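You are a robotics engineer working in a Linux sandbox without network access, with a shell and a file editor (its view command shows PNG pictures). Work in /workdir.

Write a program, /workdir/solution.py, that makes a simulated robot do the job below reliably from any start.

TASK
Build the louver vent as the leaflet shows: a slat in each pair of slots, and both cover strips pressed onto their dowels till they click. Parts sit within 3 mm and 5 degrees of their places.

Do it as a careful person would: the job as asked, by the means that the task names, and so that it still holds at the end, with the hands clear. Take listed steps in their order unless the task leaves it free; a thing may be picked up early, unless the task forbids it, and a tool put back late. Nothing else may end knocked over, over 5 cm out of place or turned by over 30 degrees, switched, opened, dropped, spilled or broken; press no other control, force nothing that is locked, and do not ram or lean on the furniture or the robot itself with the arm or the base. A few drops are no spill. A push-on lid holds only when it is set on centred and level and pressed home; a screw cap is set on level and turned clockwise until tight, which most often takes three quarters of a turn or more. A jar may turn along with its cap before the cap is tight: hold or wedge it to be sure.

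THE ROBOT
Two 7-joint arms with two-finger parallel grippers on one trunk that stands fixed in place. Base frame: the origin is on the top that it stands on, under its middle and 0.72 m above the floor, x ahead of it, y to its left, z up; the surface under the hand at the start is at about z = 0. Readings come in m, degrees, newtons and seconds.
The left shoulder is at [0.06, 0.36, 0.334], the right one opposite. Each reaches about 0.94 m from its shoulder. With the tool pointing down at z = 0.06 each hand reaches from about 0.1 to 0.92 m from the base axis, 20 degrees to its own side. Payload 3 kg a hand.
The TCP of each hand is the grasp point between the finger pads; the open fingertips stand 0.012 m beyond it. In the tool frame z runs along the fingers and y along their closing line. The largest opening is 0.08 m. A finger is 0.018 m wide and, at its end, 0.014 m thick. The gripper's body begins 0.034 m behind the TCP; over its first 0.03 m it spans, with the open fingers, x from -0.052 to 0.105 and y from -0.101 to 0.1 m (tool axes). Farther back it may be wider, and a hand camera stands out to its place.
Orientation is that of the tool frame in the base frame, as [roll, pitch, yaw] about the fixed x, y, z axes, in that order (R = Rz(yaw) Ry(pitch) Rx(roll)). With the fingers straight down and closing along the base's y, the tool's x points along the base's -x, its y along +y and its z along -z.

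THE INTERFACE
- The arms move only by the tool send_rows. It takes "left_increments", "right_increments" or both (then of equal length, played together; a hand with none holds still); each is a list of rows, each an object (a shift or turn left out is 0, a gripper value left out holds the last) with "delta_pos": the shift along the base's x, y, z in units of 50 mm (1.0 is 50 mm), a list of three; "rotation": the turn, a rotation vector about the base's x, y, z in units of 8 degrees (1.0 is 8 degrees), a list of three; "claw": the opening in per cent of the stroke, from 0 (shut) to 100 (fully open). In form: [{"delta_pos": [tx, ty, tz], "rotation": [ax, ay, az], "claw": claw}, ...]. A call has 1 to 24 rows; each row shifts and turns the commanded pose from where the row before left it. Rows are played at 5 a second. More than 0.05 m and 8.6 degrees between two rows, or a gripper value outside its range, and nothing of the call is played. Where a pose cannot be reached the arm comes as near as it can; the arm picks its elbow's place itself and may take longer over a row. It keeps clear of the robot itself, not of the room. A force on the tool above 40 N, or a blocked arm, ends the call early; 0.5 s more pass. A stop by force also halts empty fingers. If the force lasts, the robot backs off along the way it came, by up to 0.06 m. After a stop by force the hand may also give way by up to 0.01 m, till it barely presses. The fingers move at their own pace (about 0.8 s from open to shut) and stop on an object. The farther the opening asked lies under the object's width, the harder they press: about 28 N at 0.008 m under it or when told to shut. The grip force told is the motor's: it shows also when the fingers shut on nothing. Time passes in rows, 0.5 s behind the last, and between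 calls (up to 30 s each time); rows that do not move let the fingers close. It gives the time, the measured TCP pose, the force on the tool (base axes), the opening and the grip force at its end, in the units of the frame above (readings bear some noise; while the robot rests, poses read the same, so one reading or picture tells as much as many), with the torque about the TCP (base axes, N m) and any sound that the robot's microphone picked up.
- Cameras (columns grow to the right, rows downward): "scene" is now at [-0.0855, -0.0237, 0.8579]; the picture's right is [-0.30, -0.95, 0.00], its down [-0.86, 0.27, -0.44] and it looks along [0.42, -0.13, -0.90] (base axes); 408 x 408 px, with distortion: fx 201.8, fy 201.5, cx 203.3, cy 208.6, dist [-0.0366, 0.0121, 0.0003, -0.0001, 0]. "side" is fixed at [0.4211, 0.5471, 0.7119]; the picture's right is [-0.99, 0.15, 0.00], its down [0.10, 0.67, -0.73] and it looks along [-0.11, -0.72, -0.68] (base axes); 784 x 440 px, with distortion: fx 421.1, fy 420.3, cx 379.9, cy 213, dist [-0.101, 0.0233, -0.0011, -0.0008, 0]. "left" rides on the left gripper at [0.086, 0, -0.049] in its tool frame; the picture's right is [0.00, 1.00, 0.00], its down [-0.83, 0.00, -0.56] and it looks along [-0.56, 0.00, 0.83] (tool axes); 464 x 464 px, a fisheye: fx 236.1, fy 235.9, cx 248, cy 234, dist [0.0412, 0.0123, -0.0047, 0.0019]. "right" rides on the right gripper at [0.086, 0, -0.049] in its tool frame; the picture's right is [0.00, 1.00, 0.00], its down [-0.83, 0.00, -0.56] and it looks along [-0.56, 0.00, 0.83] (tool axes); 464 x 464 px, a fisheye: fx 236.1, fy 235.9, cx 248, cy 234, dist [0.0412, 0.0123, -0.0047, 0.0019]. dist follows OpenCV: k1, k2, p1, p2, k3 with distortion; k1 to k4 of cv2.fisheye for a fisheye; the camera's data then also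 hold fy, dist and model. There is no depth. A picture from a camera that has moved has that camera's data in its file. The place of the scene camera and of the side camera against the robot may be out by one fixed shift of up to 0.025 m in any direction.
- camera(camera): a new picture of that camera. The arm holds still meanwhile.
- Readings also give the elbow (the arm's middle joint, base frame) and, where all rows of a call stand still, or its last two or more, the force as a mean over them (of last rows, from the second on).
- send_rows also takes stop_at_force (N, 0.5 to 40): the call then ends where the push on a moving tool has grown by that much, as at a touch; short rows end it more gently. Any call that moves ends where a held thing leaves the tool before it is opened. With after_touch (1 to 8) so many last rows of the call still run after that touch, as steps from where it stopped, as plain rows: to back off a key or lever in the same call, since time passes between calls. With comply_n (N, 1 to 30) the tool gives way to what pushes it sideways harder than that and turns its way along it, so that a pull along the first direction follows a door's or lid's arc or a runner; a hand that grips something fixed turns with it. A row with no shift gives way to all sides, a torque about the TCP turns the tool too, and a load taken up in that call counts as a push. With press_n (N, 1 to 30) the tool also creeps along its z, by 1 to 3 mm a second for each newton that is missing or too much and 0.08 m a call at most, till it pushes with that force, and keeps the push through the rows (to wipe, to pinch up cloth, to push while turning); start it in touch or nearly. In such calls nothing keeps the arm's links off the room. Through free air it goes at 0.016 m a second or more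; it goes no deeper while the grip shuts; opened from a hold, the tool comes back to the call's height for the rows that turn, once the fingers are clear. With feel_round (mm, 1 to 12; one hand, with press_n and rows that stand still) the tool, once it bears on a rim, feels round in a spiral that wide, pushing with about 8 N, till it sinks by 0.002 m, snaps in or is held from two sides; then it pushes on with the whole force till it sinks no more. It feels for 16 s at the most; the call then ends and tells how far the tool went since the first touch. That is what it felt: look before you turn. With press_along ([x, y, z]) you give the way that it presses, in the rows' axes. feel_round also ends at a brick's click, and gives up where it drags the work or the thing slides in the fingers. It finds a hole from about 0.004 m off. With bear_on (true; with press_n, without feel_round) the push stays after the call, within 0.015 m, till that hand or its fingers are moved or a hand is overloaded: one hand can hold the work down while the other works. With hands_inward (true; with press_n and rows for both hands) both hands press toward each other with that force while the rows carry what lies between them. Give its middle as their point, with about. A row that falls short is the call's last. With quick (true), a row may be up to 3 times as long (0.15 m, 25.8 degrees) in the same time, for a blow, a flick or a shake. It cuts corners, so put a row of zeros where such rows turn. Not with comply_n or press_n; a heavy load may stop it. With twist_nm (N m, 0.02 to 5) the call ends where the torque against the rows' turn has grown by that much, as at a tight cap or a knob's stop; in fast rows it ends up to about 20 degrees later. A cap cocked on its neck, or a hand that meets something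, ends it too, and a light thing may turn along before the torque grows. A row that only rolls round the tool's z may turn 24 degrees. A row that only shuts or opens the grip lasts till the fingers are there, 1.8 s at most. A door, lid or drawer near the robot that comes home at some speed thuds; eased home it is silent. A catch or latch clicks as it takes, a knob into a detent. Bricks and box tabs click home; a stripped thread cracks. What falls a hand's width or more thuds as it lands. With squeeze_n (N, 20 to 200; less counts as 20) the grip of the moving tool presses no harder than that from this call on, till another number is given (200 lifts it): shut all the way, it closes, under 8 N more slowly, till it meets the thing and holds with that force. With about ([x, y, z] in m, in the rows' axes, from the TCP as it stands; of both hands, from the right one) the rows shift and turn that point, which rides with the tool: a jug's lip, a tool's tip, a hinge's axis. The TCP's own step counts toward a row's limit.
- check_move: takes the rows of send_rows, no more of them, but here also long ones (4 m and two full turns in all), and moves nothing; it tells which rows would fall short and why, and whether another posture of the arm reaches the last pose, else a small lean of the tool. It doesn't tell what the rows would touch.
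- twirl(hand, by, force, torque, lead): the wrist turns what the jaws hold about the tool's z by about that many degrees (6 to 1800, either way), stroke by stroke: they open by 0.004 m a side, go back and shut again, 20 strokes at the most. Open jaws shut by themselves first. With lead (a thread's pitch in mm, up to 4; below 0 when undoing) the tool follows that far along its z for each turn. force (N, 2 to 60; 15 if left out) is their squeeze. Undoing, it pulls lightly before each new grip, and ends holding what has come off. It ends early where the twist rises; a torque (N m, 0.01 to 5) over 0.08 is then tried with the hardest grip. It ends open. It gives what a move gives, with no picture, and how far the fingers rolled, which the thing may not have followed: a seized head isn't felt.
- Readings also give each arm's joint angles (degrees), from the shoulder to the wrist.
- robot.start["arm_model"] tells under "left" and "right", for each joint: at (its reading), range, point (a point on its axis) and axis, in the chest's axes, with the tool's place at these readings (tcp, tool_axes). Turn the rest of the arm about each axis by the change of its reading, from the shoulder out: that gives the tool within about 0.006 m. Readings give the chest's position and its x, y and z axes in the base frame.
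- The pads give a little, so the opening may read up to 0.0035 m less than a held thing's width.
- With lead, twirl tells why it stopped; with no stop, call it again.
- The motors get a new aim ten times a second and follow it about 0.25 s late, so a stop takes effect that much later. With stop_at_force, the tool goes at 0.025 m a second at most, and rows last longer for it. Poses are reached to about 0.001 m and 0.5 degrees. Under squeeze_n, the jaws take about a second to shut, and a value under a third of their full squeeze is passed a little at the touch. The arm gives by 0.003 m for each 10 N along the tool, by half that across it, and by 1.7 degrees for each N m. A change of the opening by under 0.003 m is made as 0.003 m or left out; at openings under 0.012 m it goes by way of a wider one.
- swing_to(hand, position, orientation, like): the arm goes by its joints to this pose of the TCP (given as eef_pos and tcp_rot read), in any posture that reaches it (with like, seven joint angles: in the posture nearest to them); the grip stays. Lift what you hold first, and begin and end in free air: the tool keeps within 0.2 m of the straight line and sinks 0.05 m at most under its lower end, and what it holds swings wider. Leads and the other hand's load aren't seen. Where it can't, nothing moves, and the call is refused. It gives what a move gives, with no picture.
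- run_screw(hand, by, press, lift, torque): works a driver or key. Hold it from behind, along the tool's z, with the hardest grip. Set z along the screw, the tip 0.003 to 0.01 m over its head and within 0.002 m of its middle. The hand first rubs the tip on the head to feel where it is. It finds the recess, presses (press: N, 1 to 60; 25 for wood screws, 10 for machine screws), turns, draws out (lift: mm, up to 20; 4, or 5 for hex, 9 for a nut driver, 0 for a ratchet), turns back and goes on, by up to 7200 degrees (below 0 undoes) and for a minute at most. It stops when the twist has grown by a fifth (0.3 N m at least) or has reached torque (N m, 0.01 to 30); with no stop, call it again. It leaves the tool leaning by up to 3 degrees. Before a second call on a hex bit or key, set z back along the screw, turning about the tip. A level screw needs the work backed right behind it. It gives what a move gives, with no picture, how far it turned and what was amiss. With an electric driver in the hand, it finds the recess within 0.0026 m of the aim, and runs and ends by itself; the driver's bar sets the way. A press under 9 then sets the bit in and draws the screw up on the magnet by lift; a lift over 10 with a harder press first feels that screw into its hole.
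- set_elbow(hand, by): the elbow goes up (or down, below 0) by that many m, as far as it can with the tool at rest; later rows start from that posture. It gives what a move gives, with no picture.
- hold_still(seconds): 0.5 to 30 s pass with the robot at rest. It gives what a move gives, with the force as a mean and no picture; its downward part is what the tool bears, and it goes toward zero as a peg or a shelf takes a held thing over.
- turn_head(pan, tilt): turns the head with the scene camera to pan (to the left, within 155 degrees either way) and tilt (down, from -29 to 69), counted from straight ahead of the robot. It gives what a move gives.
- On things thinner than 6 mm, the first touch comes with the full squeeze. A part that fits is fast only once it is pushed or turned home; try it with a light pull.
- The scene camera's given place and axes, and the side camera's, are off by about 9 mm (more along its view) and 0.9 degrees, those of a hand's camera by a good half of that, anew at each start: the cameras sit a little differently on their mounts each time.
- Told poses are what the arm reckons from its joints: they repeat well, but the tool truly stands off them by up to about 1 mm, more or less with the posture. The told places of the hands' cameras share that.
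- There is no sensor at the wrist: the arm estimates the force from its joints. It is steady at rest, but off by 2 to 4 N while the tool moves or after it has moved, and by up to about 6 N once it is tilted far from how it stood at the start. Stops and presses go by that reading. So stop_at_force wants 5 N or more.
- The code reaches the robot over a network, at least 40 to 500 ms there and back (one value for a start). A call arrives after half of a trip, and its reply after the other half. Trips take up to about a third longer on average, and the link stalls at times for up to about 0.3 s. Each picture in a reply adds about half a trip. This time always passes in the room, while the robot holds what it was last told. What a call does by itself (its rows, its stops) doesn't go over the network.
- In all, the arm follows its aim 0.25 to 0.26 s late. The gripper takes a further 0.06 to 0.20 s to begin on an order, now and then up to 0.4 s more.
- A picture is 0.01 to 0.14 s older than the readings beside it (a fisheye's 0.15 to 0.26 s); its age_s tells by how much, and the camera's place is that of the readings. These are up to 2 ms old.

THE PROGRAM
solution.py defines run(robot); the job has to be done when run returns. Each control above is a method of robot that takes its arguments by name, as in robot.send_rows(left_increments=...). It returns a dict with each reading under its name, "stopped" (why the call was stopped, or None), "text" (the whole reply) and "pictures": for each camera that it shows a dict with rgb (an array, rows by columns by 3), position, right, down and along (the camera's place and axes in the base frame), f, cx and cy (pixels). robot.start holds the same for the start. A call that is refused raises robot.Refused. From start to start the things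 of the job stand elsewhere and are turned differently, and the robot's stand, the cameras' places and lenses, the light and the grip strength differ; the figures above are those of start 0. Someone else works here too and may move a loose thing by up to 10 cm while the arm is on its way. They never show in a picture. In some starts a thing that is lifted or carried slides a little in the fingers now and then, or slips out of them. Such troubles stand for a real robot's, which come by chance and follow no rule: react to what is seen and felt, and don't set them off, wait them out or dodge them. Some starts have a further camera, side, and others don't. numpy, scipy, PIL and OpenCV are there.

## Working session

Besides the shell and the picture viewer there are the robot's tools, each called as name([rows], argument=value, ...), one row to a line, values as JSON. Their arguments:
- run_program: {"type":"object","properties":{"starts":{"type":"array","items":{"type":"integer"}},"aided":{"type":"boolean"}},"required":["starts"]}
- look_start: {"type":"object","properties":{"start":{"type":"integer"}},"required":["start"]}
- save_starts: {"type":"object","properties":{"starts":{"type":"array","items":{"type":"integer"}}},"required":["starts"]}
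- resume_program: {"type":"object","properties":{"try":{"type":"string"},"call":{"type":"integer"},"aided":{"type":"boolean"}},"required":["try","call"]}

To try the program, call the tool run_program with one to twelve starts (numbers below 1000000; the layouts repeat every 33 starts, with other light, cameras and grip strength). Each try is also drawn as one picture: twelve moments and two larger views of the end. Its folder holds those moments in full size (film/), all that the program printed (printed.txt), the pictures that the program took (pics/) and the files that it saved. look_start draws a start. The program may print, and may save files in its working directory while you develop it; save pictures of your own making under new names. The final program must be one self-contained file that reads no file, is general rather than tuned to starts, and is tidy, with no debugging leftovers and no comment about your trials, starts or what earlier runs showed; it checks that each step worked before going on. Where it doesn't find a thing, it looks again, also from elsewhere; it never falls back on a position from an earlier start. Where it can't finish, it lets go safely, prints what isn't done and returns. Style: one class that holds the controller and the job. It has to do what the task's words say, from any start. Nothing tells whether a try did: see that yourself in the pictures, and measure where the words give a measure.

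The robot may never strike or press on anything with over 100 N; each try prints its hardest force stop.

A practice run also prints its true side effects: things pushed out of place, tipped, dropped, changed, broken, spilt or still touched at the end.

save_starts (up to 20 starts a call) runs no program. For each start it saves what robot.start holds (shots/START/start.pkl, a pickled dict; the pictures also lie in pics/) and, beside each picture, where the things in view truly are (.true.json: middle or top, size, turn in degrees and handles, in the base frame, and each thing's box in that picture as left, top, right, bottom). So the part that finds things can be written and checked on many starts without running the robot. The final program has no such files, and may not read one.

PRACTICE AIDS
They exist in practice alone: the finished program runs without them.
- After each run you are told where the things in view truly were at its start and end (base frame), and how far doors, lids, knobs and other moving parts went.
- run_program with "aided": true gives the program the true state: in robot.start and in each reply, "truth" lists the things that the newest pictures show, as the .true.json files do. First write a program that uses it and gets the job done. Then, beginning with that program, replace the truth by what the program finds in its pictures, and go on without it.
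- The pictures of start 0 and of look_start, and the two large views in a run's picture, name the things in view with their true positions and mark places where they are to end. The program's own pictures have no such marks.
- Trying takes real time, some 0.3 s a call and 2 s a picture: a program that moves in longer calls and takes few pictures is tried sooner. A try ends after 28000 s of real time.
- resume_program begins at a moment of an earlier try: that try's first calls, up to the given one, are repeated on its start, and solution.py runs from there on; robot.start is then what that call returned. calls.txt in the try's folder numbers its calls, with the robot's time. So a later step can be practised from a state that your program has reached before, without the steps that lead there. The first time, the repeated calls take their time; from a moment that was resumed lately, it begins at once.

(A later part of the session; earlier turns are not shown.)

```bash
cd /workdir && cat src/50_job.py
```

```text
    # ---------------------------------------------------------------- knowing the bench

    def survey(self):
        """Pictures of the whole bench from both raised hands."""
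        for hand in HANDS * 2:
            self.park(hand, SURVEY)
        return [self.look(hand) for hand in HANDS]

    def looks(self, views=None):
        """Pictures of the bench for one search after another: from both raised hands, then from over its middle."""
        yield views or self.survey()
        for hand in HANDS:
            self.travel(hand, shift(0.36, self.arm[hand].shoulder[1] / 4, 0.42) @ DOWN @ turn("y", 20))
            yield [self.look(hand)]

    def find_frame(self, first_views):
        for views in self.looks(first_views):
            for place in self.search(views, (*MIDDLE, 0.025), 0.5, 0.005, range(0, 180, 4),
                                     self.frame_score, 0.45, (0.3, 0.2)):
                return at_height(place, 0)
        raise RuntimeError("the frame was not found")

    def know_frame(self, views=None):
        """Finds the frame and measures it with each hand, unless its place is known."""
        if not self.frames:
            self.frame = self.find_frame(views)
            for hand in HANDS * 3:
                if hand not in self.frames:
                    self.calibrate(hand)
        if not self.frames:
            raise RuntimeError("the frame could not be measured")

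    def calibrate(self, hand):
        """Measures the frame, and how the camera sits on the hand, from several sides."""
        ahead = shift(*self.frame[:3, 3]) @ turn("z", heading(self.away()))
        side, views = np.sign(self.arm[hand].shoulder[1]), []
        for y, z, yaw, roll in ((0, 0.24, 0, 0), (0.05, 0.14, -40, 0), (-0.05, 0.14, 40, 0), (0.07, 0.125, 0, -25)):
            spot = ahead @ shift(0, side * y, z) @ turn("z", side * yaw + self.chance.uniform(-5, 5))
            pose = spot @ turn("x", side * roll) @ DOWN @ turn("y", 10)
            if self.strain(hand, pose) < math.inf and self.travel(hand, pose):
                views.append(self.look(hand))
        top, angles = carry(self.frame, (0, 0, 0.025)), heading(self.frame[:, 0]) + np.arange(-6, 7)
        if found := views and self.search(views[:1], top, 0.05, 0.002, angles, self.frame_score, 0.3, (0.3, 0.2)):
            mount = self.mount[hand]
            fit = best_of(self.align(views, mount, at_height(found[0], 0) @ turn("z", flip)) for flip in (0, 180))
            self.mount[hand] = fit.mount if fit.met > 0.72 else mount
            if fit.met > 0.72:
                self.frame = self.frames[hand] = fit.pose

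    def align(self, views, mount, place):
        """Fits the frame from a rough place, and the camera's mount along with it."""
        hand, edges = views[0].hand, self.frame_edges()
        self.mount[hand] = mount
        sight = carry(place, (0, 0, FRAME_TOP)) - self.camera(views[0])[:3, 3]
        starts = [shift(*(0.004 * self.away() - depth * sight / sight[2])) @ place
                  for depth in np.arange(-0.02, 0.031, 0.005)]
        fit = best_of(self.fit(views[:1], edges, PALE, start, (0.004, 0.004, 0.004, 0.7, 0.7, 1)) for start in starts)
        self.mount[hand] = inv(views[0].tool) @ raised(self.camera(views[0]), -fit.pose[2, 3])
        for play in (0.003, 0.001):
            doubt = play, play, 0.0001, 0.02, 0.02, 100 * play
            fit = self.fit(views, edges, PALE, level(fit.pose, 0), doubt, (play, 170 * play))
            fit.mount = self.mount[hand] = self.mount[hand] @ fit.mount
        return fit

    def find_leaflet(self, first_views):
        """The middle of the leaflet's foot, with x away from the robot; if unseen, all behind the frame is avoided."""
        behind = shift(*self.frame[:3, 3]) @ turn("z", heading(self.away())) @ shift(FRAME_OUT[1] + 0.04)
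        angles, size = heading(self.away()) - np.arange(78, 103, 1.5), (LEAFLET[1], LEAFLET[0])
        for views in self.looks(first_views):
            for place in self.search(views, behind[:3, 3], 0.2, 0.004, angles, self.leaflet_score, 0.9, size):
                return place @ turn("z", 90)
        return behind

    def outline_bench(self, views):
        """Finds the leaflet and the bench's outline."""
        self.leaflet = self.find_leaflet(views)
        size, cell = 201, 0.01
        red = (self.overhead(views, (*MIDDLE, 0), size, cell)[..., 0] > 0.6).astype(np.uint8)
        red = cv2.morphologyEx(red, cv2.MORPH_OPEN, np.ones((3, 3)))
        patches = cv2.findContours(red, cv2.RETR_EXTERNAL, cv2.CHAIN_APPROX_NONE)[0]
        points = np.concatenate([patch for patch in patches if cv2.contourArea(patch) > 100])
        self.bench = ((cv2.convexHull(points) - (size - 1) / 2) * cell + MIDDLE).astype(np.float32)

    def inland(self, pose):
        """How far a place lies within the bench's outline."""
        return cv2.pointPolygonTest(self.bench, tuple(pose[:2, 3]), True)

    def on_bench(self, pose):
        """Whether a place is on the bench, and neither on the frame nor on or behind the leaflet."""
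        on_frame = (np.abs(carry(inv(self.frame), pose[:3, 3])[:2]) < (0.2, 0.13)).all()
        return not on_frame and self.in_sight(pose) and self.inland(pose) > 0.02

    def in_sight(self, pose):
        """Whether a place is neither at the leaflet's foot nor covered by it, as the robot sees it."""
        x, y, _ = carry(inv(self.leaflet), pose[:3, 3])
        return x < -0.022 or abs(y) > LEAFLET[1] / 2 + 0.02 + 0.6 * x

    def list_slats(self, views):
        """Finds the stands, and the slats in each of them with the help of a closer picture."""
        self.slats, angles = [], range(0, 180, 3)
        stands = self.search(views, (*MIDDLE, 0.035), 0.7, 0.008, angles[::5], self.stand_score, 0.15, (0.14, 0.14))
        for stand in list(filter(self.on_bench, stands))[:2]:
            centre = at_height(stand, SLAT_TOP)[:3, 3]
            close = self.look_round(centre, [(*self.chance.uniform(-0.015, 0.015, 2), 0.22)])
            least, size = 0.8 if close else 0.5, (0.13, 0.025)
            for place in self.search(views + close, centre, 0.15, 0.0015, angles, self.slat_score, least, size):
                if self.on_bench(place) and all(apart(place, known)[0] > 0.025 for known in self.slats):
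                    self.slats.append(place @ DOWN)
        self.grooves += [slat for slat in self.slats if all(apart(slat, groove)[0] > 0.02 for groove in self.grooves)]

    def list_strips(self, views):
        centre, angles = (*MIDDLE, STRIP[2]), range(0, 180, 2)
        found = self.search(views, centre, 0.7, 0.004, angles, self.strip_score, 0.7, (0.3, 0.024))
        self.strips = [place @ DOWN for place in found if self.on_bench(place)][:2 - len(self.covers)]

    def search_again(self, parts, lister):
        """Lists parts anew if none is known, looking from one place after another; tells whether any is known then."""
        for views in () if parts() else self.looks():
            lister(views)
            if parts():
                break
        return bool(parts())

    def sheets(self, inset=0.0):
        """The leaflet's two sides, as boxes (pose, size); an inset allows for the hand's rounded corners."""
        feet = (inset, 20), (LEAFLET[0] - inset, -20)
        return [(self.leaflet @ shift(x) @ turn("y", lean), (0, *LEAFLET[1:])) for x, lean in feet]

    def solids(self):
        """All that is known to stand on the bench, as boxes (pose, size)."""
        top, (x_out, y_out), (x_in, y_in) = raised(self.frame, FRAME_TOP) @ DOWN, FRAME_OUT, FRAME_IN
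        boxes = [(top @ shift(x, y, -DOWEL[2]), DOWEL) for x in (-DOWEL_X, DOWEL_X) for y in (-DOWEL_Y, DOWEL_Y)]
        for s in (-1, 1):
            boxes += [(top @ shift(0, s * (y_in + y_out) / 2), (2 * x_out, y_out - y_in, FRAME_TOP)),
                      (top @ shift(s * (x_in + x_out) / 2), (x_out - x_in, 2 * y_in, FRAME_TOP)),
                      (top @ shift(0, s * (y_out + 0.012), 0.016), (2 * x_out + 0.048, 0.024, 0.02)),
                      (top @ shift(s * (x_out + 0.012), 0, 0.016), (0.024, 2 * y_out, 0.02))]
        for groove in self.grooves:
            boxes += [(at_height(groove, z), (0.1, width, z)) for width, z in ((0.04, 0.012), (0.018, 0.024))]
        boxes += [(slat, SLAT) for slat in self.slats + self.slats_in()]
        return self.sheets(0.01) + boxes + [(strip, STRIP) for strip in self.strips + self.covers]

    @staticmethod
    def obstacles(part, boxes):
        """Points of the bench and of the boxes that are near a part, without that part itself."""
        bench = shift(*part[:2, 3]), (0.3, 0.3, 0)
        points = np.concatenate([block(pose, size) for pose, size in [bench, *boxes] if pose is not part])
        return points[np.linalg.norm(points - part[:3, 3], axis=1) < 0.26]

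    @staticmethod
    def clearance(tool, size, points):
        """The least gap between the points and the hand, as that comes in along its z and shuts on a part."""
        x, y, z = carry(inv(tool), points).T
        boxes = [(-0.034, 0.034, -1, 0.101, -0.034), (-0.052, 0.105, -1, 0.03, -0.034)]
        boxes += [(-0.009, 0.009, 0.58 * size[1], OPENING[size] / 2 + thickness, reach)
                  for thickness, reach in ((0.0145, FINGERTIP - 0.005), (0.022, -0.006), (0.029, -0.016))]
        return min(np.max([left - x, x - right, inner - np.abs(y), np.abs(y) - outer, z - reach], axis=0).min()
                   for left, right, inner, outer, reach in boxes)

    # ---------------------------------------------------------------- taking a part

    def choose(self, parts, size, places):
        """The easiest way to bring one of the parts to its place: which hand, and where on the part it grips."""
        options, best = [], SimpleNamespace(cost=math.inf)
        for part in parts:
            boxes, room = (self.sheets(), 0.013) if parts is self.slats else (self.solids(), 0.003)
            points = self.obstacles(part, boxes)
            for (rank, grip), flip in itertools.product(GRIPS[size], (0, 180)):
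                grasp = part @ turn("z", flip) @ inv(grip)
                gap = self.clearance(grasp, size, points)
                for hand in self.frames if gap > -0.001 else ():
                    effort = rank + 400 * max(room - gap, 0) + 0.2 * (hand in self.parked)
                    for distance, rotation in (apart(pose, grasp) for tried, pose in self.barred if tried == hand):
                        effort += 2 * (distance < 0.006 and rotation < 5) + 0.4 * (distance < 0.08)
                    for extra, place in places(grip, part):
                        cost = effort + extra + np.dot(apart(grasp @ grip, place), (2, 1 / 150))
                        options.append(SimpleNamespace(cost=cost, hand=hand, part=part, size=size,
                                                       grip=grip, grasp=grasp, place=place, groove=None))
        for option in sorted(options, key=lambda item: item.cost):
            for pose in (option.grasp, option.place @ inv(option.grip)):
                if option.cost < best.cost:
                    option.cost += self.strain(option.hand, pose, at_height(pose, max(pose[2, 3], SWING)))
            if option.cost < best.cost:
                best = option
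        return best if best.cost < math.inf else None

    def holds(self, hand, size):
        return abs(self.opening(hand) - size[1] + 0.001) < 0.003

    def fetch(self, plan, locate=None):
        """Goes over the planned part, measures it if told how to, and takes it; tells whether it is held."""
        hand, part = plan.hand, plan.grasp @ plan.grip
        self.barred.append((hand, plan.grasp))
        self.grip(hand, OPENING[plan.size])
        if not self.travel(hand, shift(*-HOVER[plan.size] * part[:3, 2]) @ plan.grasp):
            return False
        if locate and (part := locate(self.look(hand), part)) is None:
            return False
        plan.grasp = part @ inv(plan.grip)
        if not self.take(plan):
            return False
        self.barred, self.tried = [], []
        return True

    def take(self, plan):
        """Comes down on a part, shuts the fingers and lifts it; lets go again if it is not held."""
        hand, size, grasp, back = plan.hand, plan.size, plan.grasp, -plan.part[:3, 2]
        hover, near = shift(*HOVER[size] * back) @ grasp, shift(*0.021 * back) @ grasp
        if self.move(hand, hover) and self.move(hand, near, step=0.005, stop_at_force=10):
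            self.settle(hand, near, 0.001)
            self.move(hand, shift(*-0.021 * back) @ self.aim[hand], step=0.005, stop_at_force=10)
        if apart(self.tool(hand), grasp)[0] < 0.0055:
            self.grip(hand, 0)
            if self.opening(hand) > 0.003 and self.draw_out(plan) and self.holds(hand, size):
                return True
            self.grip(hand, OPENING[size])
        self.move(hand, shift(*0.03 * back) @ self.aim[hand], step=0.015)
        return False

    def draw_out(self, plan):
        """Lifts a gripped part; one in a slot is drawn along that, and toward its higher end to free the lower."""
        x, y, z = np.abs(carry(inv(self.frame), block(plan.grasp @ plan.grip, plan.size))).T
        if ((x < FRAME_IN[0]) & (np.abs(y - FRAME_IN[1] - 0.006) < 0.004) & (z < FRAME_TOP - 0.003)).any():
            slot, length = self.frame[:3, 0] + self.frame[:3, 2], plan.part[:3, 0]
            ways, force = [0.011 * slot, 0.035 * slot + np.clip(0.4 * length[2], -0.03, 0.03) * length], 20
        elif self.holds(plan.hand, plan.size):
            ways, force = [(0, 0, 0.02)], 10
        else:
            return False
        path = [shift(*way) @ self.aim[plan.hand] for way in ways]
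        return self.move(plan.hand, *path, step=0.005, stop_at_force=force)

    def measure_held(self, view, size, grip):
        """How a part sits in the fingers; it may have slid, and swung round by its weight or as it was drawn out."""
        def measure(pose):
            swing = 0.7 + 50 * abs(grip[0, 3])
            for doubt in ((0.002, 0.0005, 0.003, 0.3, swing, 0.4), (0.001, 0.0003, 0.002, 0.2, 0.7, 0.2)):
                edges = self.strip_edges() if size == STRIP else self.near_outline(view, pose, size)
                fit = self.fit([view], edges, LIGHT if size == STRIP else BROWN, pose, doubt)
                pose = fit.pose
            return fit

        fit = measure(view.tool @ grip)
        if fit.met < (0.5 if size == SLAT else 0.7):
            pitches = (0, 5, -5, 10, -10, 15, -15) if size == SLAT else np.array([0, 6, 12, 20]) * -np.sign(grip[0, 3])
            slides = itertools.product(pitches, (0, -0.007, 0.007), (0, 0.005, -0.005))
            fit = best_of(measure(view.tool @ turn("y", pitch) @ grip @ shift(x, 0, z)) for pitch, x, z in slides)
        return fit

    def measure_frame(self, view):
        """The frame's pose in a close view; if it is not there, what was known of its place is dropped."""
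        known = self.frames.get(view.hand, self.frame)
< truncated lines 254-507 >
...berth < len(self.empty):
            self.empty.pop(berth)
        elif flat is None or berth is not None:
            self.slats = []
        else:
            plan = self.by_faces(flat) or self.choose([flat], FLAT, self.flat_places)
            hemmed_in = plan is None and any(apart(flat, slat)[0] < 0.09 for slat in self.slats)
            if hemmed_in and all(apart(flat, other)[0] > 0.02 for other in self.put_off):
                self.put_off.append(flat)
            elif self.fetch_or_drag(FLAT, flat, plan):
                if passed := plan if plan.size == SLAT else self.hand_over(plan):
                    return passed
                self.lay_down(plan)
        return None

    # ---------------------------------------------------------------- the slats

    @staticmethod
    def home(frame, slot):
        """The pose of a slat that is all the way in its slots."""
        middle = frame @ shift(HOME_X - slot * SLOT_PITCH, 0, HOME_Z)
        return middle @ turn("y", 45) @ turn("z", 90) @ DOWN @ shift(z=-SLAT[2] / 2)

    def slats_in(self):
        return [self.home(self.frame, slot) for slot in range(SLOTS) if slot not in self.empty]

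    def mouth(self, frame, tilt, side):
        """A slat that leans by tilt, with its lower edge just inside the mouths of the next pair of slots."""
        edge = frame @ shift(FIRST_MOUTH - self.empty[0] * SLOT_PITCH - 0.0039, 0, FRAME_TOP - 0.0047)
        return edge @ turn("y", tilt) @ turn("z", 90 * side) @ DOWN @ shift(z=-SLAT[2])

    def lean(self, grip, side, taken=None):
        """The most that a slat can lean at its slots before the hand's body nears the frame or a standing slat."""
        tops = [carry(slat, np.linspace((-0.08, 0, 0), (0.08, 0, 0), 9)) for slat in self.slats if slat is not taken]
        for tilt in range(32, 14, -1):
            tool = self.mouth(self.frame, tilt, side) @ inv(grip)
            x, y, z = carry(inv(tool), np.reshape(tops, (-1, 3))).T
            struck = ((np.abs(x - 0.025) < 0.085) & (np.abs(y) < 0.106) & (z < -0.028)).any()
            if carry(tool, BODY_POINTS)[:, 2].min() > FRAME_TOP + 0.003 and not struck:
                break
        return tilt

    def slat_places(self, grip, slat=None):
        tilts = {side: self.lean(grip, side, slat) for side in (-1, 1)}
        return [(max(30 - tilt, 0) / 8, self.mouth(self.frame, tilt, side)) for side, tilt in tilts.items()]

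    def locate_slat(self, view, expected):
        """The standing slat at an expected place, measured, or None."""
        angles, doubt = heading(expected[:, 0]) + np.arange(-9, 10, 1.5), (0.002, 0.001, 0.0002, 0.05, 0.05, 1)
        for place in self.search([view], expected[:3, 3], 0.02, 0.001, angles, self.slat_score, 0.6, (0.13, 0.025)):
            poses = [place @ OVER @ shift(x) for x in (0, -0.007, 0.007)]
            fit = best_of(self.fit([view], self.outline(view, pose, SLAT), WOOD, pose, doubt) for pose in poses)
            if fit.met > 0.35:
                return level(fit.pose, SLAT_TOP) @ OVER
        return None

    def fetch_slat(self):
        """Takes a slat from a stand and gives its plan. Failing, it lists them anew or looks round, by turns."""
        known = self.search_again(lambda: self.slats, self.list_slats)
        plan = known and self.choose(self.slats, SLAT, self.slat_places)
        if not plan:
            self.lost = self.put_off.pop() if self.put_off else self.suspect_place(FLAT)
            return None
        self.slats = [slat for slat in self.slats if slat is not plan.part]
        if self.fetch(plan, self.locate_slat):
            plan.groove = plan.grasp @ plan.grip
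            error = shift(*between(plan.part, plan.groove)[0])
            for poses in (self.slats, self.grooves):
                poses[:] = [error @ pose if apart(pose, plan.part)[0] < 0.18 else pose for pose in poses]
            return plan
        self.tried.append(self.as_flat(plan.part))
        if len(self.tried) % 2:
            self.slats = []
        else:
            self.lost = self.tried[-1]
        return None

    def slat_stage(self, hand, side, grip):
        """Where a slat is looked at: above its slots, with its near end in front of the plain top of the rail."""
        eye = carry(inv(grip), self.mount[hand][:3, 3])
        behind = max(eye[0] + (SLAT[0] / 2 - eye[0]) * (SLAT[2] + 0.02 - eye[2]) / (z - eye[2]) for z in (0, SLAT[2]))
        mouth = self.mouth(self.frame, self.lean(grip, side), side)
        return shift(*-0.012 * self.frame[:3, 0]) @ mouth @ shift(np.clip(behind, 0.075, 0.096) - behind, 0, -0.027)

    def insert_slat(self, plan):
        """Brings the held slat over its slots, measures both and sets it in; tells whether it was let go there."""
        hand, side = plan.hand, np.sign(plan.place[:3, 0] @ -self.frame[:3, 1])
        stage = functools.partial(self.slat_stage, hand, side)
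        goal = stage(plan.grip)
        origin, end = (carry(inv(self.frame), pose[:3, 3])[0] for pose in (self.aim[hand], goal))
        entry = shift(*(math.copysign(0.21, origin) - end) * self.frame[:3, 0]) @ goal
        path = [entry, goal] if abs(origin) > 0.21 and self.strain(hand, entry @ inv(plan.grip)) < math.inf else [goal]
        planned, view = plan.grip, self.bring(plan, *path) and self.present(plan, stage)
        if not view or abs((inv(planned) @ plan.grip)[2, 3]) > 0.005 or (frame := self.measure_frame(view)) is None:
            return False
        return self.enter_slots(plan, self.mouth(frame, self.lean(plan.grip, side), side))

    def enter_slots(self, plan, mouth):
        """Dips one end in, slides it to its slot's back and lowers the other; lets go unless an end is caught."""
        hand, corner = plan.hand, shift(-SLAT[0] / 2, 0, SLAT[2])
        # A dowel stands right behind the first slot, which leaves less room for the raised end.
        dip, aside = corner @ turn("y", 4) @ inv(corner), 0.0028 if self.empty[0] else 0.0019
        above = mouth @ shift(aside, 0, -0.011) @ dip
        self.settle(hand, above @ inv(plan.grip))
        tool, free = inv(above) @ self.aim[hand], self.load(hand)
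        steps = [mouth @ shift(x) @ dip for x in (aside, aside, -0.0013, -0.0013)]
        steps += [mouth @ shift(x, 0, 0.0015) for x in (-0.0013, -0.0013, 0, 0)]
        lowered = self.holds(hand, SLAT) and self.move(hand, *(step @ tool for step in steps), step=0.003, angle=1.5)
        entered = lowered and (free - self.load(hand)) @ mouth[:3, 2] < 4.7
        if entered:
            self.grip(hand, 0.012)
            self.send(hand, [{}])
        self.move(hand, mouth @ shift(z=-0.022) @ tool, step=0.01)
        return entered

    def slat_height(self, view, slot):
        """How far up its slots a slat stands, or None if its upper edge is not seen all along them."""
        if (frame := self.measure_frame(view)) is None:
            return None
        home, lifts = self.home(frame, slot), np.arange(-0.001, 0.009, 0.00025)
        face = self.project(view, carry(home, np.linspace((-0.055, 0.003, 0.016), (0.055, 0.003, 0.016), 20)))[None]
        if np.mean(self.sample(view.red, face) > 0.5) > 0.2:
            return None
        poses = np.array([home @ shift(z=-lift) for lift in lifts])
        edges = np.array(self.edge((-0.066, -0.003, CHAMFER), (0.066, -0.003, CHAMFER), 36, (0, 1, 0)))
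        quarters = self.contrast(view, poses, edges, 1.2).reshape(len(lifts), 4, -1).mean(axis=2)
        return lifts[quarters.argmax(axis=0)].max() if quarters.max(axis=0).min() > 0.3 else None

    def slat_is_home(self, hand):
        """Looks down on the newest slat, and pushes it along its slots if it has stopped short."""
        slot, tilted = self.empty[0], self.aim[hand]
        over = shift(*-0.04 * self.frame[:3, 0]) @ at_height(tilted, SWING)
        for pushes in range(4):
            self.move(hand, raised(self.aim[hand], 0.02), over)
            height = self.slat_height(self.look(hand), slot)
            if height is not None and height < 0.0019:
                return True
            if height is None or pushes == 3:
                break
            top = self.home(self.frames.get(hand, self.frame), slot)
            upright = [tilted[:3, 0] * (1, 1, 0), tilted[:3, 1] * (1, 1, 0), (0, 0, -1)]
            push = rigid(upright, (*top[:2, 3], FRAME_TOP + FINGERTIP))
            self.grip(hand, 0)
            if self.strain(hand, push) < math.inf and self.move(hand, raised(push, 0.04)):
                self.move(hand, shift(*-0.014 * top[:3, 2]) @ push, push, step=0.003, stop_at_force=10)
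        self.lost = self.as_flat(self.home(self.frame, slot))
        return False

    def build_slats(self):
        for _ in range(SLOTS + 30):
            self.know_frame()
            plan = self.fetch_slat() if self.lost is None else self.recover_slat()
            if plan and not self.insert_slat(plan):
                self.lay_down(plan)
            elif plan and self.slat_is_home(plan.hand):
                self.empty.pop(0)
            if not self.empty:
                return
        raise RuntimeError("a slat would not go in")

    # ---------------------------------------------------------------- the cover strips

    @staticmethod
    def seat(frame, rail, flip):
        return frame @ shift(0, rail * DOWEL_Y, FRAME_TOP + STRIP[2]) @ turn("z", flip) @ DOWN

    def locate_strip(self, view, expected):
        """The strip on the bench at an expected place, measured, or None."""
        angles, doubt = heading(expected[:, 0]) + np.arange(-6, 7), (0.004, 0.002, 0.0005, 0.1, 0.1, 1)
        for place in self.search([view], expected[:3, 3], 0.025, 0.002, angles, self.strip_score, 0.3, (0.3, 0.024)):
            fit = self.fit([view], self.strip_edges(), LIGHT, place @ OVER, doubt)
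            if fit.met > 0.45:
                return level(fit.pose, STRIP[2]) @ OVER
        return None

    def strip_places(self, rail, *_):
        return [(0, self.seat(self.frame, rail, flip)) for flip in (0, 180)]

    def fetch_strip(self, rail):
        """Takes a strip from the bench and gives its plan. Failing, it lists them anew or looks round, by turns."""
        if not self.search_again(lambda: self.strips, self.list_strips):
            self.lost = self.suspect_place(STRIP)
            return None
        plan = self.choose(self.strips, STRIP, functools.partial(self.strip_places, rail))
        strip = plan.part if plan else self.strips[0]
        self.strips = [other for other in self.strips if other is not strip]
        if self.fetch_or_drag(STRIP, strip, plan, self.locate_strip):
            return plan
        if len(self.tried) % 2:
            self.strips, self.lost = [], None
        return None

    def recover_strip(self, rail):
        """Picks up the strip that got away, or brings it nearer to that; gives the plan for it, or None."""
        strip, self.lost = self.find_stray(STRIP, self.lost), None
        if strip is None:
            self.strips = []
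            return None
        # A shallower grip keeps the fingertips above the edges of the rails.
        plan = self.choose([raised(strip, 0.0015)], STRIP, functools.partial(self.strip_places, rail))
        return plan if self.fetch_or_drag(STRIP, strip, plan) else None

    def set_strip(self, plan, rail):
        """Lowers the held strip over both dowels, feeling for them if need be; gives its seat if it is left there."""
        hand, flip = plan.hand, 180 * (plan.place[:3, 0] @ self.frame[:3, 0] > 0)
        stage, self.heard = shift(*-0.052 * rail * self.frame[:3, 1]) @ raised(plan.place, 0.022), ""
        for _ in range(3):
            view = self.bring(plan, stage) and self.present(plan, lambda _: stage)
            if not view or (frame := self.measure_frame(view)) is None:
                break
            seat = self.seat(frame, rail, flip)
            tool = seat @ inv(plan.grip)
            self.move(hand, raised(self.aim[hand], 0.018), raised(tool, 0.04), raised(tool, 0.022), step=0.015)
            if not self.holds(hand, STRIP):
                break
            self.settle(hand, raised(tool, 0.015), 0.0003)
            if self.holds(hand, STRIP):
                self.move(hand, raised(self.aim[hand], -0.0155), step=0.003, stop_at_force=10)
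            for _ in range(2):
                if self.holds(hand, STRIP) and self.tool(hand)[2, 3] > tool[2, 3] + 0.003:
                    self.bear(hand, [{}] * 5, 8, feel_round=3)
            move, rotation = between(tool, self.tool(hand))
            down = np.linalg.norm(move[:2]) < 0.0027 and move[2] < 0.003 and abs(rotation[2]) < 1
            if down or not self.holds(hand, STRIP):
                self.grip(hand, OPENING[STRIP])
                self.lift_off(hand)
                return seat
            self.lift_off(hand)
        return None

    def press_strip(self, hand, seat):
        """Presses a strip down with shut fingertips until it clicks; one that rides on top of a dowel is not forced."""
        self.grip(hand, 0)
        for along in (0, 0.1, -0.1, 0):
            touch = seat @ shift(along, 0, -FINGERTIP)
            self.move(hand, raised(touch, 0.016), step=0.02)
            self.move(hand, raised(touch, -0.008), step=0.003, stop_at_force=8)
            self.bear(hand, [{}] * 9, 16, comply_n=4)
            seated = abs(self.tool(hand)[2, 3] - touch[2, 3]) < 0.004
            for force in (24, 30, 5) if seated else ():
                self.bear(hand, [{}] * 9, force, comply_n=4)
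            self.lift_off(hand)
            if seated and ("snap" in self.heard or "click" in self.heard):
                return True
            if not seated:
                break
        self.lost = seat
        return False

    def build_strips(self):
        far = round(self.away() @ self.frame[:3, 1])
        for rail in (far, -far):
            for _ in range(12):
                self.know_frame()
                plan = self.fetch_strip(rail) if self.lost is None else self.recover_strip(rail)
                seat = plan and self.set_strip(plan, rail)
                if plan and seat is None:
                    self.lay_down(plan)
                elif plan and self.press_strip(plan.hand, seat):
                    self.covers.append(seat)
                    break
            else:
                raise RuntimeError("a cover strip would not go on")

    # ---------------------------------------------------------------- the job

    def run(self):
        try:
            views = self.survey()
            self.know_frame(views)
            self.outline_bench(views)
            self.list_slats(views)
            self.list_strips(views)
            self.build_slats()
            self.build_strips()
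        except RuntimeError as reason:
            print(f"Not finished, {reason}.")
            print(f"{len(self.empty)} slats and {2 - len(self.covers)} cover strips are not in place.")
        for hand in HANDS:
            self.park(hand)


def run(robot):
    LouverJob(robot).run()
```

```bash
cd /workdir && sed -n 250,510p src/50_job.py
```

```text
    def measure_frame(self, view):
        """The frame's pose in a close view; if it is not there, what was known of its place is dropped."""
        known = self.frames.get(view.hand, self.frame)
        for cover in self.covers:
            self.hide_part(view, cover, STRIP)
        fit = self.fit([view], self.frame_edges(), PALE, known, (0.0015, 0.0015, 0.001, 0.25, 0.25, 0.3))
        if fit.met < 0.15:
            self.frames = {}
            return None
        return fit.pose if fit.met > 0.4 else known

    def hide_part(self, view, pose, size):
        cuts = np.linspace(-size[0] / 2, size[0] / 2, 13)
        for ends in zip(cuts, cuts[1:]):
            self.hide(view, carry(pose, list(itertools.product(ends, (-size[1] / 2, size[1] / 2), (0, size[2])))))

    def present(self, plan, stage):
        """Shows the held part at stage(grip) until a picture confirms how it is held; gives that picture."""
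        for _ in range(4):
            view = self.holds(plan.hand, plan.size) and self.look(plan.hand)
            if not self.holds(plan.hand, plan.size):
                break
            fit, before = self.measure_held(view, plan.size, plan.grip), plan.grip
            if fit.met > 0.35:
                plan.grip = inv(view.tool) @ fit.pose
                distance, rotation = apart(plan.grip, before)
                if distance < 0.006 and rotation < 3:
                    self.hide_part(view, fit.pose, plan.size)
                    return view
            aside = shift(0, *self.chance.uniform(-0.003, 0, 2))
            self.move(plan.hand, stage(plan.grip) @ aside @ inv(plan.grip), step=0.01)
        return None

    def shelves(self, size, grip):
        """Where a held part can be put down on the frame: a strip along its middle, a slat on the near rail."""
        place = shift(*-0.0875 * (size != STRIP) * self.away()) @ raised(self.frame, FRAME_TOP + size[2])
        roll = math.degrees(math.atan2(-grip[1, 2], grip[1, 1]))
        return [place @ turn("z", flip) @ DOWN @ turn("x", roll) for flip in (0, 180)]

    def lay_down(self, plan):
        """Puts a part that is still held down to be taken anew, and notes where to look for it."""
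        hand, tool = plan.hand, inv(plan.grip)
        if self.opening(hand) > 0.003:
            places = self.shelves(plan.size, plan.grip) if plan.groove is None else [plan.groove]
            costs = [self.strain(hand, place @ tool) + apart(place @ tool, self.aim[hand])[1] / 150 for place in places]
            if self.bring(plan, raised(places[np.argmin(costs)], 0.035)):
                self.settle(hand, self.aim[hand])
        if self.opening(hand) > 0.003:
            self.move(hand, at_height(self.aim[hand], FINGERTIP), step=0.004, stop_at_force=7)
            self.grip(hand, OPENING[plan.size])
        self.lost = self.tool(hand) @ plan.grip

    # ---------------------------------------------------------------- a part that has got away

    def look_round(self, centre, spots=((0, 0, 0.22), (0, 0.11, 0.16), (-0.09, 0, 0.16), (0, -0.11, 0.16))):
        """Pictures of a place from spots over it; by default from above and from three sides."""
        ahead, views = shift(*centre[:2]) @ turn("z", heading(self.away())), []
        beyond = max((centre - self.frame[:3, 3]) @ self.away(), 0)
        poses = [ahead @ shift(0.06 - beyond + x, y, z) @ DOWN @ turn("y", 20) for x, y, z in spots]
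        hand = min(self.frames, key=lambda h: sum(min(self.strain(h, pose), 3) for pose in poses) + (h in self.parked))
        self.withdraw(hand)
        self.grip(hand, 0.08)
        for pose in poses:
            if self.strain(hand, pose) < math.inf and self.travel(hand, pose):
                views.append(self.look(hand))
        return views

    @staticmethod
    def as_flat(slat):
        """The pose of a slat by one of its faces instead of by its upper edge."""
        return slat @ shift(0, SLAT[1] / 2, SLAT[2] / 2) @ turn("x", 90)

    @staticmethod
    def as_upright(flat):
        """The pose of a leaning or standing slat by its upper edge instead of by one of its faces."""
        return flat @ shift(z=FLAT[2] / 2) @ turn("x", math.copysign(90, flat[2, 1])) @ shift(z=-SLAT[2] / 2)

    @staticmethod
    def coincide(size, a, b, reach):
        """Whether two poses of a lying part are parallel and within a reach along its length, width and height."""
        offset = inv(a @ shift(z=size[2] / 2)) @ b @ shift(z=size[2] / 2)
        return (np.abs(offset[:3, 3]) < reach).all() and abs(offset[0, 0]) > 0.99

    def berths(self):
        """The empty slots and grooves that a slat may fall into."""
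        grooves = [groove for groove in self.grooves if all(apart(groove, slat)[0] > 0.02 for slat in self.slats)]
        return [self.home(self.frame, slot) for slot in self.empty] + grooves

    def berth_of(self, flat):
        """The index of the berth that a slat at this pose stands in, or None."""
        for index, berth in enumerate(map(self.as_flat, self.berths())):
            reach = (0.006, 0.009, 0.004) if index < len(self.empty) else (0.02, 0.009, 0.009)
            if self.coincide(FLAT, berth, flat, reach) and abs(berth[:3, 2] @ flat[:3, 2]) > 0.95:
                return index
        return None

    def accounted_for(self, size, pose):
        """Whether a part at this pose is one that waits where it is known to or is in its place already."""
        if size == STRIP:
            return any(self.coincide(STRIP, strip, pose, (0.06, 0.012, 0.008)) for strip in self.covers + self.strips)
        slats = map(self.as_flat, self.slats + self.slats_in())
        return any(self.coincide(FLAT, slat, pose, (0.04, 0.013, 0.011)) for slat in slats)

    def plausibility(self, size, pose):
        """0 for a part that would pass through other things at this pose, less than 1 if nothing known bears it."""
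        core = block(pose @ shift(z=size[2] / 2), (size[0], size[1] - size[2], 0))
        gaps = np.min([(np.abs(carry(inv(box @ shift(z=extent[2] / 2)), core)) - np.divide(extent, 2)).max(axis=1)
                       for box, extent in self.solids()], axis=0)
        if np.mean(gaps < -0.001) > 0.095:
            return 0
        return 1 if min(gaps.min(), core[:, 2].min()) < size[2] / 2 + 0.006 else 0.7

    @staticmethod
    def levelled(size, pose):
        """A pose that is nearly flat on the bench or on the frame, made exactly so."""
        middle = pose @ shift(z=size[2] / 2)
        for floor in (0, FRAME_TOP):
            if abs(middle[2, 3] - floor - size[2] / 2) < 0.003 and pose[2, 2] < -0.97 and abs(pose[2, 0]) < 0.05:
                return level(middle, floor + size[2]) @ OVER
        return pose

    def attempts(self, size, pose):
        return sum(self.coincide(size, tried, pose, (0.01, 0.01, 0.01)) for tried in self.tried)

    def merit(self, size, likeness, pose):
        """How far a pose is believed to be that of the missing part."""
        if size == FLAT and self.berth_of(pose) is not None:
            return likeness * 1.25
        if self.accounted_for(size, pose) or not self.in_sight(pose):
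            return 0
        return likeness * self.plausibility(size, pose) - 0.05 * self.attempts(size, pose)

    def guesses(self, views, size, expected):
        """Rough poses that a stray part may have: lying at some height, or for a slat standing or in a berth."""
        (x, y, _), angles, poses = expected[:3, 3], range(0, 180, 3), [expected]
        score = functools.partial(self.lying_score, size)
        for view, z in itertools.product(views[::2], (0.008, 0.028, 0.048)):
            found = self.search([view], (x, y, z), 0.17, 0.002, angles, score, 0.1, (0.85 * size[0], 0.008))
            poses += [place @ DOWN for place in found[:5]]
        if size == FLAT:
            for z in (SLAT[2], SLAT_TOP, FRAME_TOP + SLAT[2]):
                found = self.search(views[:1], (x, y, z), 0.12, 0.0015, angles, self.slat_score, 0.42, (0.13, 0.012))
                standing = [self.as_flat(place @ DOWN) for place in found]
                poses += [pose for pose in standing if not self.accounted_for(FLAT, pose)][:2]
            poses += [self.as_flat(berth) for berth in self.berths() if apart(berth, expected)[0] < 0.22]
        return poses

    def strips_by_holes(self, views):
        """Strips that lie along the frame, where their edges hardly show against the rails."""
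        top, angles = carry(self.frame, (0, 0, FRAME_TOP + STRIP[2])), heading(self.frame[:, 0]) + np.arange(-9, 9, 0.6)
        found = self.search(views, top, 0.12, 0.0013, angles, self.holes_score, 1.3, (0.3, 0.03))
        return [place @ DOWN for place in found]

    def find_stray(self, size, expected):
        """The pose of a slat or strip that lies astray near an expected one, or None."""
        views = self.look_round(expected[:3, 3])
        if len(views) > 1:
            fits = [self.climb(views, size, guess) for guess in self.guesses(views, size, expected)]
            fits += [(0.5, strip) for strip in self.strips_by_holes(views)] if size == STRIP else []
            merit, pose = max(((self.merit(size, *fit), fit[1]) for fit in fits), key=lambda item: item[0])
            if merit > 0.25:
                return self.levelled(size, pose)
        self.searched.append(expected)
        return None

    def suspect_place(self, size):
        """The likeliest place on the whole bench for a missing part, among those not searched yet."""
        score = functools.partial(self.lying_score, size)
        for place in self.search(self.survey(), (*MIDDLE, 0.02), 0.7, 0.005, range(0, 180, 5), score, 0.05, (0.1, 0.1)):
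            fresh = all(np.linalg.norm((place - other)[:2, 3]) > 0.06 for other in self.searched)
            if fresh and self.in_sight(place) and self.inland(place) > 0:
                return place @ DOWN
        raise RuntimeError("a part is missing")

    def drag(self, size, pose):
        """Draws a hemmed-in part into the open under the shut fingertips; gives its new pose."""
        spot, room = level(pose, pose[2, 3]) @ DOWN, (size[0] / 2 + 0.003, size[1] / 2 + 0.02)
        points = self.obstacles(spot, self.solids())
        points = points[points[:, 2] > 0.003]
        robot = np.array([(0, 0), *(arm.shoulder[:2] for arm in self.arm.values())])

        def crowding(way):
            local = [np.abs(carry(inv(shift(*share * way) @ spot), points)[:, :2]) for share in (0.3, 0.6, 1)]
            nearness = np.sum(np.linalg.norm(robot - (spot[:3, 3] + way)[:2], axis=1) ** -2)
            return nearness + sum((near < room).all(axis=1).sum() for near in local)

        way = min((carry(turn("z", angle), 0.045 * spot[:3, 1]) for angle in range(0, 360, 30)), key=crowding)
        plan = self.choose([spot], SPOT, lambda *_: [(0, shift(*way) @ spot @ turn("z", flip)) for flip in (0, 180)])
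        if plan is None:
            return pose
        self.barred.append((plan.hand, plan.grasp))
        self.grip(plan.hand, 0)
        if self.travel(plan.hand, raised(plan.grasp, 0.02)):
            self.move(plan.hand, raised(plan.grasp, -0.01), step=0.003, stop_at_force=6)
            self.bear(plan.hand, self.rows(spot, [shift(*way) @ spot], 0.004, 1), 6)
            self.lift_off(plan.hand)
        return shift(*way) @ pose

    def fetch_or_drag(self, size, part, plan, locate=None):
        """Picks a lying part up, or drags it if there is no plan or two have failed; tells whether it is held."""
        feasible = plan and self.attempts(size, part) % 3 < 2
        self.tried.append(part)
        if feasible and self.fetch(plan, locate):
            return True
        self.lost = part if feasible else self.drag(size, part)
        return False

    def by_faces(self, flat):
        """A plan to take a steep slat by its faces, with a shallow grip that may right it somewhat, or None."""
        slat = self.as_upright(flat)
        tilt = math.degrees(math.atan2(slat[2, 1], -slat[2, 2]))
        for most in (5, 15, 25, 45) if abs(tilt) < 52 else ():
            righted = slat @ shift(z=0.008) @ turn("x", np.clip(tilt, -most, most)) @ shift(z=-0.008)
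            if plan := self.choose([righted @ shift(z=-0.004)], SLAT, self.slat_places):
                plan.grip = plan.grip @ shift(z=0.004)
                return plan
        return None

    @staticmethod
    def can_offer(grip):
        """Whether a flat slat is held squarely and near the camera's end, which leaves room for the other hand."""
        return grip[0, 3] < -0.04 and grip[1, 1] > 0.99 and grip[0, 0] > 0.99

    def flat_places(self, grip, _):
        """A flat slat can be laid on the frame for a better grip, which is spared if the other hand can take it."""
        return [(2.5 * (not self.can_offer(grip)), shelf) for shelf in self.shelves(FLAT, grip)]

    def hand_over(self, plan):
        """Passes a slat, held by its edges, to the other hand, which takes it by its faces; gives the new plan."""
        giver, taker, side = plan.hand, self.other(plan.hand), np.sign(self.arm[plan.hand].shoulder[1])
        x, y, _ = self.frame[:3, 3] - 0.03 * self.away()
        meeting = shift(x, np.clip(y, -0.07, 0.07), 0.17) @ turn("z", -15 * side) @ turn("x", -45 * side) @ DOWN
        if not self.can_offer(plan.grip) or not self.bring(plan, meeting) or not self.present(plan, lambda _: meeting):
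            return None
        slat, grip = self.as_upright(self.tool(giver) @ plan.grip), GRIPS[SLAT][3][1]
        down, grasp = slat[:3, 2], slat @ inv(grip)
        self.grip(taker, OPENING[SLAT])
        if self.swing(taker, shift(*-0.11 * down) @ grasp):
            if self.move(taker, shift(*-0.03 * down) @ grasp) and self.move(taker, grasp, step=0.005, stop_at_force=8):
                self.grip(taker, 0)
            if self.holds(taker, SLAT):
                self.grip(giver, 0.056)
                self.move(giver, self.aim[giver] @ shift(z=-0.03), self.aim[giver] @ shift(z=-0.11))
                places = self.slat_places(grip)
                _, place = min(places, key=lambda item: item[0] + self.strain(taker, item[1] @ inv(grip)))
                self.travel(taker, at_height(place @ inv(grip), 0.15))
                return SimpleNamespace(hand=taker, size=SLAT, grip=grip, place=place, groove=None)
            self.grip(taker, OPENING[SLAT])
            self.move(taker, shift(*-0.11 * down) @ grasp)
        self.travel(giver, at_height(plan.place @ inv(plan.grip), 0.15))
        return None

    def recover_slat(self):
        """Picks up the slat that got away, or brings it nearer to that; gives the plan for it, or None."""
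        flat, self.lost = self.find_stray(FLAT, self.lost), None
        berth = None if flat is None else self.berth_of(flat)
        if berth is not None and berth < len(self.empty):
            self.empty.pop(berth)
        elif flat is None or berth is not None:
            self.slats = []
```

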